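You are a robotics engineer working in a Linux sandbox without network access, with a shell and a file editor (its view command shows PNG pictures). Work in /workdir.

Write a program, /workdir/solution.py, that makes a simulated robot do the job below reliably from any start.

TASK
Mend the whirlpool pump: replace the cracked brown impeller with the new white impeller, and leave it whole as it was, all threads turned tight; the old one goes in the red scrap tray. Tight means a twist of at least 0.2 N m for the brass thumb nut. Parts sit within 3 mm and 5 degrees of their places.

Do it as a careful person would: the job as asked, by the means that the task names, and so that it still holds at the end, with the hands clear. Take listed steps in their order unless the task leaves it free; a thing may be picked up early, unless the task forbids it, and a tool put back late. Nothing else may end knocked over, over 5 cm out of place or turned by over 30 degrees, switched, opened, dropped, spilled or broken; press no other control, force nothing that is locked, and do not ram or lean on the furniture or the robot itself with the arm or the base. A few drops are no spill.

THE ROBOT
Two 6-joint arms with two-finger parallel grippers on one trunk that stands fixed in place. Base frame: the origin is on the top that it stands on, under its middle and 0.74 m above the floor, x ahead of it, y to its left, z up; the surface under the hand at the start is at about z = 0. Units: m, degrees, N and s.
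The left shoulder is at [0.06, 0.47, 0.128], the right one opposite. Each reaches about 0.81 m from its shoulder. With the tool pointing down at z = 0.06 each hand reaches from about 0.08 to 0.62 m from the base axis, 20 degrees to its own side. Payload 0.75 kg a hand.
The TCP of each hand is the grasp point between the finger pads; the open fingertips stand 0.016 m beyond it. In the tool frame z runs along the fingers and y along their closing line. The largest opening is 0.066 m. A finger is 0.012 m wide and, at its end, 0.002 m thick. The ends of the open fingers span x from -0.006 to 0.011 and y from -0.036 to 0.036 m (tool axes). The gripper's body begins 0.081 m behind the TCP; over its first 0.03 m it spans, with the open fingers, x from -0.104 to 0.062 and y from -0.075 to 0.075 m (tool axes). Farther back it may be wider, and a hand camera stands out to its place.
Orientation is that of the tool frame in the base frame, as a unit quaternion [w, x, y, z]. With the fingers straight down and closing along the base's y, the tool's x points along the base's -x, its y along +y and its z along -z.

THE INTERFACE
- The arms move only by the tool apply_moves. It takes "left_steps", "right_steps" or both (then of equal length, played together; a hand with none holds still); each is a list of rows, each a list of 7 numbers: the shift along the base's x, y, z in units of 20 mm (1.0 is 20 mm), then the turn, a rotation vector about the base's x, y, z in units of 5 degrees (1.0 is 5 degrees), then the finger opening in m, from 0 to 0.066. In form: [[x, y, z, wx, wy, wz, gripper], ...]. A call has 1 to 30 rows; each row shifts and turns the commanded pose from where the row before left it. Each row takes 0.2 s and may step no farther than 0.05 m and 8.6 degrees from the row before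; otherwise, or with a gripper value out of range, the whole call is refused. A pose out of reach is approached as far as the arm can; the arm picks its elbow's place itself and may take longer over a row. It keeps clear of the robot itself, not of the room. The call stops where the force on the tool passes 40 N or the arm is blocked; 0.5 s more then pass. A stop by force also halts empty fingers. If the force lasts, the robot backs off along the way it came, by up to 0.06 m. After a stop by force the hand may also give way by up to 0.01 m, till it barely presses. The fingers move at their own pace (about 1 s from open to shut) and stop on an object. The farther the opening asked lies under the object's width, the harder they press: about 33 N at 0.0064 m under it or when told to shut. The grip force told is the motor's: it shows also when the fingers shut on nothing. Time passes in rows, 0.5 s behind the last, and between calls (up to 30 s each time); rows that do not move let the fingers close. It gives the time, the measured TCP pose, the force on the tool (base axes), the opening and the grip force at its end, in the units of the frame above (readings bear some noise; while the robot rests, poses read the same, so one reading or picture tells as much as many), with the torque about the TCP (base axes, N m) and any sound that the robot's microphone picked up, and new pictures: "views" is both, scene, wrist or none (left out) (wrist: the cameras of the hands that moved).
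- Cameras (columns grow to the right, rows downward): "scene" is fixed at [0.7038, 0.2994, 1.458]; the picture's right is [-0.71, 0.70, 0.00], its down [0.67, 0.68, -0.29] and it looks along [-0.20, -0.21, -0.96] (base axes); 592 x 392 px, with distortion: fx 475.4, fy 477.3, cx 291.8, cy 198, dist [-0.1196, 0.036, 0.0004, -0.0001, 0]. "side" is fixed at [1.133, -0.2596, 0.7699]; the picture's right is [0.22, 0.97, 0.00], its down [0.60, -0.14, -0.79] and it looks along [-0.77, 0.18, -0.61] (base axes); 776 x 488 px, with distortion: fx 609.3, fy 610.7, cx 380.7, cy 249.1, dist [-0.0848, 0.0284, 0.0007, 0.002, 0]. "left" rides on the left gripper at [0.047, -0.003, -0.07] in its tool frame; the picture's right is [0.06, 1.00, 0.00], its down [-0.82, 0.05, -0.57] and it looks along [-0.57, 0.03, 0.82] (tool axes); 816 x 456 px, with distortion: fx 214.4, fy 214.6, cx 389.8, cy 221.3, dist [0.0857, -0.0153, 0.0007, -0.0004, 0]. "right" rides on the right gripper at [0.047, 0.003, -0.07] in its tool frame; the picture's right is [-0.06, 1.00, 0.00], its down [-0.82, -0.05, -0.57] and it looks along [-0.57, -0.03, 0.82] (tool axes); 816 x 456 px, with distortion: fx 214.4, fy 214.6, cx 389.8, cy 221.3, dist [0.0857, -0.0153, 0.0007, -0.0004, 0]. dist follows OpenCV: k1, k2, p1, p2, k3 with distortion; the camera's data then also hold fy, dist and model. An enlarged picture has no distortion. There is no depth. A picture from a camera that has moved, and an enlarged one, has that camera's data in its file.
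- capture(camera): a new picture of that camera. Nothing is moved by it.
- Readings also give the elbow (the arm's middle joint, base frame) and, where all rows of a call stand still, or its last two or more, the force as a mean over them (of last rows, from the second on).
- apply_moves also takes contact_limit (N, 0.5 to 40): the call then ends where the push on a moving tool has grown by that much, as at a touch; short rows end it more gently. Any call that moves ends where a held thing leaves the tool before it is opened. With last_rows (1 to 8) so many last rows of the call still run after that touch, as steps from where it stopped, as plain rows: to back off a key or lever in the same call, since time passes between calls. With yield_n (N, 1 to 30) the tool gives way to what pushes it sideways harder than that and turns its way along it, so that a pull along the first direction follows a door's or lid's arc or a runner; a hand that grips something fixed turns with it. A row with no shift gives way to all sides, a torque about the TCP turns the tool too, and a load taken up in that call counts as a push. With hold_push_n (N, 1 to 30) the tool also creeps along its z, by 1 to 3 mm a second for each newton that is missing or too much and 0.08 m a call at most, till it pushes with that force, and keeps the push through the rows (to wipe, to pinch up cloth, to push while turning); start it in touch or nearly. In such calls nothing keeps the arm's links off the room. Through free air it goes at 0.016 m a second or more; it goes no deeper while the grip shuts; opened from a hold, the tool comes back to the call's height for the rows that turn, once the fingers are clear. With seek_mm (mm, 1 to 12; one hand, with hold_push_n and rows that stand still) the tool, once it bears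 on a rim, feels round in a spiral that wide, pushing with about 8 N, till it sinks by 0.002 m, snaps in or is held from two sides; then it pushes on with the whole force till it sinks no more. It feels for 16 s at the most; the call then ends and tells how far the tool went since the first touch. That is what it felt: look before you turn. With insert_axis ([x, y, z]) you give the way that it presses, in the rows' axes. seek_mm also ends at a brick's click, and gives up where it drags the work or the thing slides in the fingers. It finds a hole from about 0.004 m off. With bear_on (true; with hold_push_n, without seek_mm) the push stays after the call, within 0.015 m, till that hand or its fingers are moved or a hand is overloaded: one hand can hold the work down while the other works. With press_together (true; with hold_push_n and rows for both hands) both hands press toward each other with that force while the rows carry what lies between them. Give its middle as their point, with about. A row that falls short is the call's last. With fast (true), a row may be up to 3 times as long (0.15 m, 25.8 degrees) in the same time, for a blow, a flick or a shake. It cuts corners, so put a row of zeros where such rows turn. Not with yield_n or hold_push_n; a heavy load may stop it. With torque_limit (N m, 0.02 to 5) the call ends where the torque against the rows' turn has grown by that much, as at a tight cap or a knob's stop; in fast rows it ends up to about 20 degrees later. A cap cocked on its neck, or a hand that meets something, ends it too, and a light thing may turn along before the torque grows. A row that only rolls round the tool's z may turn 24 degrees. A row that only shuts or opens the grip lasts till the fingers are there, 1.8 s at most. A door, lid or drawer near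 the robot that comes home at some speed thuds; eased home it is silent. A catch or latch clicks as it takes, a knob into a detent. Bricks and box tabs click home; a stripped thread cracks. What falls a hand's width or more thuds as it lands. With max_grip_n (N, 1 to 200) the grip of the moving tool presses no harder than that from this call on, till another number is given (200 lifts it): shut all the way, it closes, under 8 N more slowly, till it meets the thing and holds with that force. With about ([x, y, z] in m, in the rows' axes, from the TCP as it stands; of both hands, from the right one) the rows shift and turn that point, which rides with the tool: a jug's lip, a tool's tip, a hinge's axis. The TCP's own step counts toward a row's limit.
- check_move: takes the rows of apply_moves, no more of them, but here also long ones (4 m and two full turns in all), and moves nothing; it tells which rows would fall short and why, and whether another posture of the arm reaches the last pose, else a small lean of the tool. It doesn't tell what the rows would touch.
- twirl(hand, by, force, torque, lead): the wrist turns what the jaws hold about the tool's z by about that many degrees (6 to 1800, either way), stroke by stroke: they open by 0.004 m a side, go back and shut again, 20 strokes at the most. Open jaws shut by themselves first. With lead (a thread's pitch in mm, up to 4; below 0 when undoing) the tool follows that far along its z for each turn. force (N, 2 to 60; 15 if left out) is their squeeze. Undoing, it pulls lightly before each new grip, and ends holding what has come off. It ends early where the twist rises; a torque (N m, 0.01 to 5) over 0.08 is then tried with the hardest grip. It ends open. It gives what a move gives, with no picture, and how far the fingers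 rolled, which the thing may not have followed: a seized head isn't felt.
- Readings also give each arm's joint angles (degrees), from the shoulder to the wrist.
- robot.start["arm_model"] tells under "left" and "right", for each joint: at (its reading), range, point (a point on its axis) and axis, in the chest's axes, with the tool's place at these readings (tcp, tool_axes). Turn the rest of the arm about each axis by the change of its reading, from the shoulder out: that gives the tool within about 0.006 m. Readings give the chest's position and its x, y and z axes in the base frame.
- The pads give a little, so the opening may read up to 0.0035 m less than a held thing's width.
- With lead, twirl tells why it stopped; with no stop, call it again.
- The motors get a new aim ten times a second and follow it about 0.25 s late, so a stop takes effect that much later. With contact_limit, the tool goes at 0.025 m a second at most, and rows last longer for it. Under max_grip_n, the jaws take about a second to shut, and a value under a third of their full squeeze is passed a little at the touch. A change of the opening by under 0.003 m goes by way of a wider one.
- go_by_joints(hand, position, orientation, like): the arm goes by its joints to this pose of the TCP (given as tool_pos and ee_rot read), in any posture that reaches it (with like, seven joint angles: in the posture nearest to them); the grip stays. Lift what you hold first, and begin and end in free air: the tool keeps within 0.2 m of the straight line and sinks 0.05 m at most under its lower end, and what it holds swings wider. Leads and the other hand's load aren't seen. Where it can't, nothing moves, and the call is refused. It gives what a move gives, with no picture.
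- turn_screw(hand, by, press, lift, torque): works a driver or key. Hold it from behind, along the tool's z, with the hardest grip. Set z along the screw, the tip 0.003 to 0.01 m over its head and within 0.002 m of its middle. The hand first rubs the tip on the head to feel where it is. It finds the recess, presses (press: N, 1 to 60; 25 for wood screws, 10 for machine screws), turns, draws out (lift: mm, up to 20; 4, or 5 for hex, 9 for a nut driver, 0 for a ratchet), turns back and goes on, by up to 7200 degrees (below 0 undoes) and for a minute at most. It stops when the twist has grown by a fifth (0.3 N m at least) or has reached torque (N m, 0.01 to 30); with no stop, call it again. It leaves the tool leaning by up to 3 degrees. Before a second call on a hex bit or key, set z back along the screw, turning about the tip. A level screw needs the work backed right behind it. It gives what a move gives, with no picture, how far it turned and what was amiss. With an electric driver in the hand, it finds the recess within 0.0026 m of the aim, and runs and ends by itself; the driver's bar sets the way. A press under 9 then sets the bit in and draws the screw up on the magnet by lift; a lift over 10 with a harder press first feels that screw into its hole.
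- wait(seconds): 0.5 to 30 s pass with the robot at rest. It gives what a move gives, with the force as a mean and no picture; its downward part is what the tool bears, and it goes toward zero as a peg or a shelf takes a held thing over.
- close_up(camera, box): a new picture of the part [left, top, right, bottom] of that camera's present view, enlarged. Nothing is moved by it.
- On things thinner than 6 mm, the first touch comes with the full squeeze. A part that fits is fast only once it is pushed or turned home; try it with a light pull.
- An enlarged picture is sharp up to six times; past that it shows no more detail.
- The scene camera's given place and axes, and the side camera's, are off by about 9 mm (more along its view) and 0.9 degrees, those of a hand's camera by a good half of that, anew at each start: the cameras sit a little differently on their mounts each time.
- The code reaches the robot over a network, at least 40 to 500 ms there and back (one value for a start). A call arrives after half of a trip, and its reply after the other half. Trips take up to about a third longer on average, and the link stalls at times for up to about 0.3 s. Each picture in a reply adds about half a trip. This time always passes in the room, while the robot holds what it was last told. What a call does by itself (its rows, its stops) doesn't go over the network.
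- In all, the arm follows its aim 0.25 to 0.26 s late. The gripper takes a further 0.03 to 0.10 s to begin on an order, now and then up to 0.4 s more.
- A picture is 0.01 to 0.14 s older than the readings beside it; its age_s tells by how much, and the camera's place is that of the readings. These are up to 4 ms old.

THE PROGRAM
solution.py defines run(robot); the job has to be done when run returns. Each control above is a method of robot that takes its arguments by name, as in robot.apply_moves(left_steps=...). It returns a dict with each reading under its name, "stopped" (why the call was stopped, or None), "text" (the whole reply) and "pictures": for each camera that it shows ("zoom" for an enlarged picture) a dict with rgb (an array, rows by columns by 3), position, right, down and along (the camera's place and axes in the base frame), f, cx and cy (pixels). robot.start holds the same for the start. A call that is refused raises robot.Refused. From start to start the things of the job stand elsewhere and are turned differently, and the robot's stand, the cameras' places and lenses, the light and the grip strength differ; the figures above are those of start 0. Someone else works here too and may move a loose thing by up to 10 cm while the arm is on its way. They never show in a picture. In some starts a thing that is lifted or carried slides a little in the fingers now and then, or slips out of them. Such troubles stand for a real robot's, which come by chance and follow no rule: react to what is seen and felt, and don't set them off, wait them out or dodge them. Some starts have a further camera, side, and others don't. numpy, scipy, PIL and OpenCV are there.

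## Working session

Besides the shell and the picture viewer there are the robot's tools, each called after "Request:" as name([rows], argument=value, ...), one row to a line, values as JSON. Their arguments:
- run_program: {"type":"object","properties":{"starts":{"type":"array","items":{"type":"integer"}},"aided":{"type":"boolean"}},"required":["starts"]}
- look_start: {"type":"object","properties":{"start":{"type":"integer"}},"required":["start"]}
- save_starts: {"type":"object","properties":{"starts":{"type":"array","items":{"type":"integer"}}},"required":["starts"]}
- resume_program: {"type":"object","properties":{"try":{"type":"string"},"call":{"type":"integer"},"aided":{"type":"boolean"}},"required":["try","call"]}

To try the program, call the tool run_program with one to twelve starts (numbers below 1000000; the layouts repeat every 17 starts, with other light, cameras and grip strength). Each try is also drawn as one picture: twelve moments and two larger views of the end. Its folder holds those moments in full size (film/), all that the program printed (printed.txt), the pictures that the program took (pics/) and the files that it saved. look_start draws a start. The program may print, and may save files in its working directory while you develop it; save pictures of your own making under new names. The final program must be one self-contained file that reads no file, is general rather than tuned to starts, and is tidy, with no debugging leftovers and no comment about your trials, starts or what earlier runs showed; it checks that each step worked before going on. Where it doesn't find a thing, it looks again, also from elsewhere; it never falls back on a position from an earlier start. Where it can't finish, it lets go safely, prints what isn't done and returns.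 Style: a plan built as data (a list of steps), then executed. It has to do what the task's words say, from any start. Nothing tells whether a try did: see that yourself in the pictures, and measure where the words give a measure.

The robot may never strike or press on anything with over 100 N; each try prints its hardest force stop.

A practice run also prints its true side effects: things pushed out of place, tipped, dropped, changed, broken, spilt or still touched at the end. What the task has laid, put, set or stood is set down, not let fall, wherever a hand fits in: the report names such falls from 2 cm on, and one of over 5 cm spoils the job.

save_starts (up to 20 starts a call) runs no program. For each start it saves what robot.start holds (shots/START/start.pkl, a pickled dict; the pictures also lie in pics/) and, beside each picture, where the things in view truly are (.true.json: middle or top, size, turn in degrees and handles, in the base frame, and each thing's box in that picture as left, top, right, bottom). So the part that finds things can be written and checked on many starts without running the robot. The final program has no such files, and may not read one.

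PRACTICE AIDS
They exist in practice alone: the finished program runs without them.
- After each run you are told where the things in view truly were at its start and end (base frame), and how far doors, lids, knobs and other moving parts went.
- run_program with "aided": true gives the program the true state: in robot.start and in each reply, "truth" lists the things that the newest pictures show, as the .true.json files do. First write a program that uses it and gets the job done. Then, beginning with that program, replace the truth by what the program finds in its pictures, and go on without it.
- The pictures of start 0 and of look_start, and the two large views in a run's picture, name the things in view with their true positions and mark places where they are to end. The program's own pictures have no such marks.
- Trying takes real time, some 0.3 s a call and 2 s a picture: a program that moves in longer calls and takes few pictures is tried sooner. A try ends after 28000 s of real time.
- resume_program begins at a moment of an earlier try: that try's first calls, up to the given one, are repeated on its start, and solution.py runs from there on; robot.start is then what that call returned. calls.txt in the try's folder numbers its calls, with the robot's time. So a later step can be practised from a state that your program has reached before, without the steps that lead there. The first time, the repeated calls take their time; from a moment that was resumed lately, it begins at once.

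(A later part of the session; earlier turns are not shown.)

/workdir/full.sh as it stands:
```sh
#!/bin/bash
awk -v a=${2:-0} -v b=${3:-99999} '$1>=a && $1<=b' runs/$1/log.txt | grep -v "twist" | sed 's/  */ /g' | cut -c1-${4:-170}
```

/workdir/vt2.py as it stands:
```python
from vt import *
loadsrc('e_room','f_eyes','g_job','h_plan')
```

```bash
cd /workdir; ./full.sh 038_start182 560 782 190 | grep -E "ALIGN|see_pump|TRUTH.*nut 2[45]|TROUB|SLIP|LET_GO" | sed 's/TRUTH.*\(nut 2[45][^|]*\).*/T \1/; s/ax(.*//; s/= see_pump//' | awk '{printf "%s ", $0; if ($3=="ALIGN") printf "\n"}' | sed 's/ [0-9]* 1[0-9][0-9][0-9]\.[0-9] / /g' | cut -c1-420; cat ov.py | head -30
```

```text
 T nut 252 12 181 y-88 t1   [0.2 77.9 27.2] y-120.1   T nut 251 12 181 y-88 t0    [0.2 77.3 26.9] y-119.9   T nut 252 13 181 y-88 t1   [-0.4 78.5 27.2] y-120.0   T nut 252 14 175 y-88 t1    [-0.9 78.8 20.9] y-120.0   ALIGN first nut [0.4 78.8 27.0] y-120.0  
 T nut 253 12 181 y-88 t1    [1.2 78.6 27.3] y-120.4   T nut 253 11 178 y-88 t1    [1.5 78.8 24.0] y-120.0    [0.6 79.0 26.4] y-120.0   T nut 253 13 178 y-88 t0   [0.3 79.4 23.5] y-120.1   ALIGN first nut [0.8 77.6 27.0] y-120.0  
 T nut 252 11 181 y-87 t0   [1.0 77.8 26.8] y-119.8   T nut 253 12 180 y-87 t0    [0.3 78.4 25.2] y-119.7   ALIGN first nut [-0.8 78.4 27.0] y-120.0  
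 T nut 252 13 181 y-88 t1   [-1.0 78.2 26.6] y-120.0   T nut 252 13 174 y-88 t1    [-0.5 78.1 20.4] y-120.0   ALIGN first nut [0.0 78.0 27.0] y-118.2  
 T nut 252 13 182 y-86 t0    [-0.2 78.2 27.8] y-118.2   T nut 252 12 174 y-86 t1    [0.2 77.9 19.3] y-118.2   ALIGN first nut [0.0 78.0 27.0] y-121.8  
 T nut 253 13 185 y-89 t1    [-0.9 79.0 30.6] y-121.6   T nut 252 11 184 y-90 t1    [1.5 78.2 30.0] y-122.1   T nut 251 12 183 y-89 t1    [0.3 77.2 29.3] y-121.6   T nut 252 13 182 y-90 t1   [-0.3 77.7 28.2] y-121.9   T nut 253 13 175 y-90 t1    [-0.6 79.1 20.8] y-121.7   ALIGN first nut [-0.9 76.5 27.0] y-120.0  
 T nut 250 14 182 y-88 t0    [-1.7 76.7 27.9] y-120.0   T nut 251 12 178 y-88 t1    [0.2 77.0 23.9] y-119.8   T nut 250 14 183 y-88 t1   [-1.9 76.0 28.1] y-120.0   T nut 251 12 180 y-88 t1    [-0.2 76.7 25.6] y-119.8   T nut 251 13 175 y-88 t1    [-0.8 77.3 20.7] y-119.7   ALIGN first nut [0.9 79.6 27.0] y-120.0  
 T nut 253 13 179 y-88 t1    [0.3 79.0 24.4] y-120.3   T nut 254 13 181 y-88 t1    [0.3 79.7 26.2] y-120.1   T nut 253 12 183 y-88 t1    [0.4 79.0 28.7] y-120.2   T nut 254 12 179 y-88 t1    [0.9 79.1 24.6] y-119.9   T nut 254 12 175 y-88 t1   [0.5 79.6 20.6] y-119.9   !!TROUBLE the first nut does not go on  SLIP_ON first nut 0.021 0.012 8 0.0009  T nut 242 -14 235 y-88 t2  T nut 246 16 212 y167 t1    [-4.8 73.0 57.6
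 T nut 252 12 181 y168 t0    [0.8 78.2 27.2] y135.5   T nut 252 13 182 y167 t0    [-0.7 78.0 27.3] y134.9   T nut 252 12 180 y167 t1    [0.7 77.6 25.7] y135.0   T nut 252 12 184 y167 t0    [0.2 78.0 29.4] y135.0   T nut 252 12 174 y168 t1    [0.2 78.2 19.6] y135.2   ALIGN first nut [-0.0 78.0 27.0] y135.9  
 T nut 252 12 182 y168 t1   [0.3 78.0 27.2] y136.0    [0.2 78.2 19.5] y136.1   ALIGN first nut [-0.0 78.0 27.0] y134.1  
 T nut 252 13 180 y167 t1   [-0.6 78.0 26.1] y134.3   T nut 252 12 182 y166 t0    [0.5 77.5 27.5] y134.0    [0.1 78.3 25.8] y134.1   T nut 252 13 174 y167 t1   [0.2 78.4 19.7] y134.2   ALIGN first nut [-0.6 78.6 27.0] y135.0  
 T nut 253 13 180 y167 t0    [-0.5 79.0 26.0] y134.8   T nut 253 13 174 y167 t2    [-0.1 78.8 20.1] y134.8   ALIGN first nut [0.6 77.4 27.0] y135.0  
 T nut 251 12 181 y167 t1   [0.9 77.1 26.4] y134.7   T nut 251 11 166 y167 t0    [0.7 77.1 11.7] y134.9   LET_GO right 
# overlays of recorded fits: python3 ov.py RUN idx idx ...  (idx or idx.z for the zoom)
from vt2 import *
from vt import *
def unplain(p): return [Lathe(*b[1:]) if b[0]=='L' else Ridge(*(b[1]/MM),b[2],b[3]) for b in p]
def rundir(run): return glob.glob(f'/workdir/runs/{run}*')[0]
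def views_of(run,r):
    vs=[]
    for call,h in r['views']:
        v=View(loadpic(sorted([f for f in glob.glob(f'{rundir(run)}/pics/*.png') if '/000_' not in f],key=lambda f:int(f.split('/')[-1].split('_')[0]))[call]));v.hidden=cv2.imdecode(h,0);vs.append(v)
    return vs
if __name__=='__main__':
    run=sys.argv[1];R=pickle.load(open(rundir(run)+'/rec.pkl','rb'));ims=[]
    for a in sys.argv[2:]:
        r=R[int(a.split('.')[0])];v=views_of(run,r)[-1 if '.' in a else 0]
        im=draw(v,unplain(r['shape']),inverse(r['camera'])@r['at']);im=cv2.resize(im,(816,456));cv2.putText(im,f"{a} {r['tag']} {r['share']:.2f}",(5,22),0,.7,(255,255,0),2);ims.append(im)
    save(ims,2 if len(ims)>1 else 1)
```

```bash
cd /workdir; ./full.sh 038_start172 450 477 190 | sed 's/\] \[.*\] w/] w/' | cut -c1-150;  ./full.sh 038_start172 586 594 190 | sed 's/\] \[.*\] w/] w/' | cut -c1-150
```

```text
 450 943.9 TRUTH impe 277 -17 155 y28 t0
 450 943.9 #100 pump30 0.89 [279.3 -18.0 134.9] y145.1 ax(0.2,-0.1)
 450 943.9 #101 imp 0.86 [279.2 -17.8 139.6] y-34.7 ax(0.2,0.2)
 450 943.9 = see_pump [0.2 -0.2 4.8] y-179.8 ax(0.1,-0.2)
 450 943.9 SLIP_ON cover 0.021 0 8 0.0018
 450 943.9 PICK cover
 450 943.9 = best_grip (4.231 left [0.8 0.9 6.9] y-129.5 ax(-6.3,-7.7) DOWN)
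 450 943.9 PREVIEW left cover [0.8 0.9 6.9] y-129.5 ax(-6.3,-7.7) DOWN
 451 952.7 >l 7 p[281.0 -17.8 220.5] y-75 l9 lag[1.8 -0.8 -5.3] w65.8 g0 F[0.9, -3.8, 0.1] T0.00 
 452 955.1 >l 7 p[278.6 -17.7 227.3] y-75 l10 lag[2.7 1.5 4.0] w65.8 g0 F[-0.2, -2.6, 5.1] T-0.02 
 453 955.1 TRUTH impe 70 210 20 y140 t0
 453 955.1 #102 pump30 0.90 [279.5 -18.2 135.3] y145.3 ax(0.1,0.1)
 454 968.9 >l 27 p[-172.0 188.8 112.3] y-130 l9 lag[5.8 7.1 0.8] w65.8 g0 F[6.1, 6.8, -0.9] T0.02 
 455 968.9 TRUTH nut 266 211 19 y-29 t0
 455 968.9 #103 cov 0.79 [-178.8 181.8 0.1] y90.3 ax(0.2,-0.3)
 456 974.6 >l 7 p[-177.4 182.1 97.0] y-130 l10 lag[3.4 1.4 7.4] w65.8 g0 F[-0.8, -1.0, 5.5] T-0.07 
 457 976.8 >l 7 p[-176.2 182.2 92.3] y-129 l10 lag[5.1 1.1 6.7] w65.8 g0 F[-0.8, -2.0, 5.5] T-0.10 
 458 976.8 TRUTH moto 277 -17 81 y147 t0
 458 976.8 #104 cov 0.79 [-179.2 181.1 1.1] y90.2 ax(0.3,-0.2)
 459 979.7 >l 7 p[-178.8 181.6 93.6] y-130 l10 lag[3.8 0.9 6.6] w65.8 g0 F[-1.6, -2.2, 5.0] T-0.06 
 460 979.7 #105 cov 0.80 [-179.2 181.4 1.0] y90.1 ax(0.4,-0.2)
 461 981.6 >l 3 p[-179.3 182.3 68.7] y-130 l10 lag[3.3 1.6 6.7] w65.8 g0 F[-0.6, -2.7, 4.6] T0.06 
 462 982.9 >l 2 p[-179.5 182.4 52.6] y-130 l10 lag[3.1 1.7 7.4] w65.8 g0 F[-1.2, -2.0, 5.5] T0.05 
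 463 982.9 #106 cov 0.85 [-179.9 182.3 1.3] y89.9 ax(0.5,-0.2)
 464 985.3 >l 1 p[-179.4 182.4 52.1] y-129 l10 lag[3.2 1.7 6.9] w48.7 g33 F[-2.2, -1.9, 9.4] T0.11 
 465 987.3 >l 6 p[-174.4 186.4 97.5] y-130 l8 lag[8.2 5.7 -7.7] w48.7 g32 F[-0.4, -0.8, -9.9] T-0.11 
 466 987.3 TRUTH cove -178 190 78 y94 t1
 466 987.3 #107 cov 0.80 [-174.0 187.2 46.7] y89.6 ax(-0.4,-1.0)
 466 987.3 SET_ASIDE left
 466 987.3 PUT_DOWN left
 467 994.8 >l 8 p[-175.7 182.2 115.8] y-129 l9 lag[4.4 2.2 5.0] w48.7 g33 F[0.6, 0.7, 1.1] T0.00 
 468 994.8 TRUTH cove -180 186 96 y94 t1
 468 994.8 #108 cov 0.79 [-175.9 182.6 65.0] y90.2 ax(0.3,-0.5)
 469 997.1 >l 5 p[-177.1 182.2 64.4] y-129 l9 lag[2.9 2.2 5.6] w48.6 g33 F[-1.2, -1.5, 3.7] T0.04 
 470 998.1 >l 1 p[-177.3 182.2 61.8] y-129 l9 lag[2.7 2.2 6.0] w48.6 g33 F[-1.4, -0.9, 4.6] T0.05 
 471 999.1 >l 1 p[-177.5 182.2 58.8] y-129 l9 lag[2.5 2.2 6.0] w48.6 g32 F[-1.3, -0.6, 4.3] T0.05 
 472 1000.0 >l 1 p[-176.6 182.5 55.1] y-129 l9 lag[3.4 2.5 5.3] w48.6 g33 F[-2.1, -1.1, 3.9] T0.06 
 473 1001.0 >l 1 p[-176.9 182.2 52.6] y-129 l9 lag[3.1 2.2 5.8] w48.6 g33 F[-1.3, -0.2, 5.0] T0.03 
 474 1002.0 >l 1 p[-177.1 181.8 52.1] y-129 l9 lag[2.9 1.8 8.3] w48.6 g33 F[-0.4, -0.5, 12.9] T0.08 
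 474 1002.0 LET_GO left
 475 1003.4 >l 2 p[-177.0 182.0 51.9] y-129 l9 lag[3.0 2.4 5.4] w65.6 g0 F[-1.8, -2.3, 4.7] T0.04 
 476 1005.4 >l 6 p[-174.0 184.6 100.4] y-129 l8 lag[6.0 5.0 -6.1] w65.6 g0 F[0.0, -1.2, -8.2] T-0.04 
 477 1005.4 TRUTH cove -180 184 32 y95 t0 | leaf 428 -406 133 y140 t0
 477 1005.4 #109 cov 0.78 [-177.3 181.2 0.4] y90.5 ax(0.3,-0.2)
 477 1005.4 PICK cover
 477 1005.4 = best_grip (4.228 left [0.8 0.9 6.9] y-129.4 ax(-6.3,-7.7) DOWN)
 477 1005.4 PREVIEW left cover [0.8 0.9 6.9] y-129.4 ax(-6.3,-7.7) DOWN
 586 1289.2 >l 3 p[-175.5 183.7 68.2] y-129 l10 lag[5.0 1.9 7.9] w65.7 g0 F[-1.1, -1.3, 6.2] T0.02 
 587 1290.4 >l 2 p[-175.5 183.9 50.6] y-129 l10 lag[5.0 2.1 6.7] w65.7 g0 F[-0.5, -1.8, 4.7] T0.03 
 588 1290.4 #141 cov 0.85 [-176.6 182.2 1.2] y89.9 ax(0.7,-0.2)
 589 1292.6 >l 1 p[-175.1 184.1 50.0] y-129 l10 lag[5.4 2.3 6.1] w48.5 g32 F[-2.6, -2.5, 6.1] T0.11 
 590 1294.6 >l 6 p[-171.2 187.5 97.0] y-129 l8 lag[9.3 5.7 -6.9] w48.5 g33 F[-0.2, -0.9, -9.5] T-0.04 
 591 1294.6 TRUTH cove -176 190 79 y94 t1
 591 1294.6 #142 cov 0.80 [-172.3 186.9 48.1] y90.2 ax(-0.2,-1.0)
 593 1306.9 >l 35 p[284.9 -13.3 233.2] y-75 l8 lag[5.7 2.9 -2.0] w48.5 g32 F[-8.4, 18.6, -11.2] T-0.05 
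 594 1306.9 TRUTH cove 283 -13 216 y146 t1
 594 1306.9 #143 cov 0.86 [284.2 -14.4 184.2] y144.8 ax(1.4,-0.9)
 594 1306.9 #144 pump1 0.77 [279.3 -18.2 135.3] y145.1 ax(0.0,0.0)
 594 1306.9 = see_pump [-1.8 -5.9 48.9] y-0.3 ax(-1.6,-0.0)
 594 1306.9 ALIGN cover [0.0 0.0 27.0] y0.0 ax(0.0,0.0) 0.0009
```

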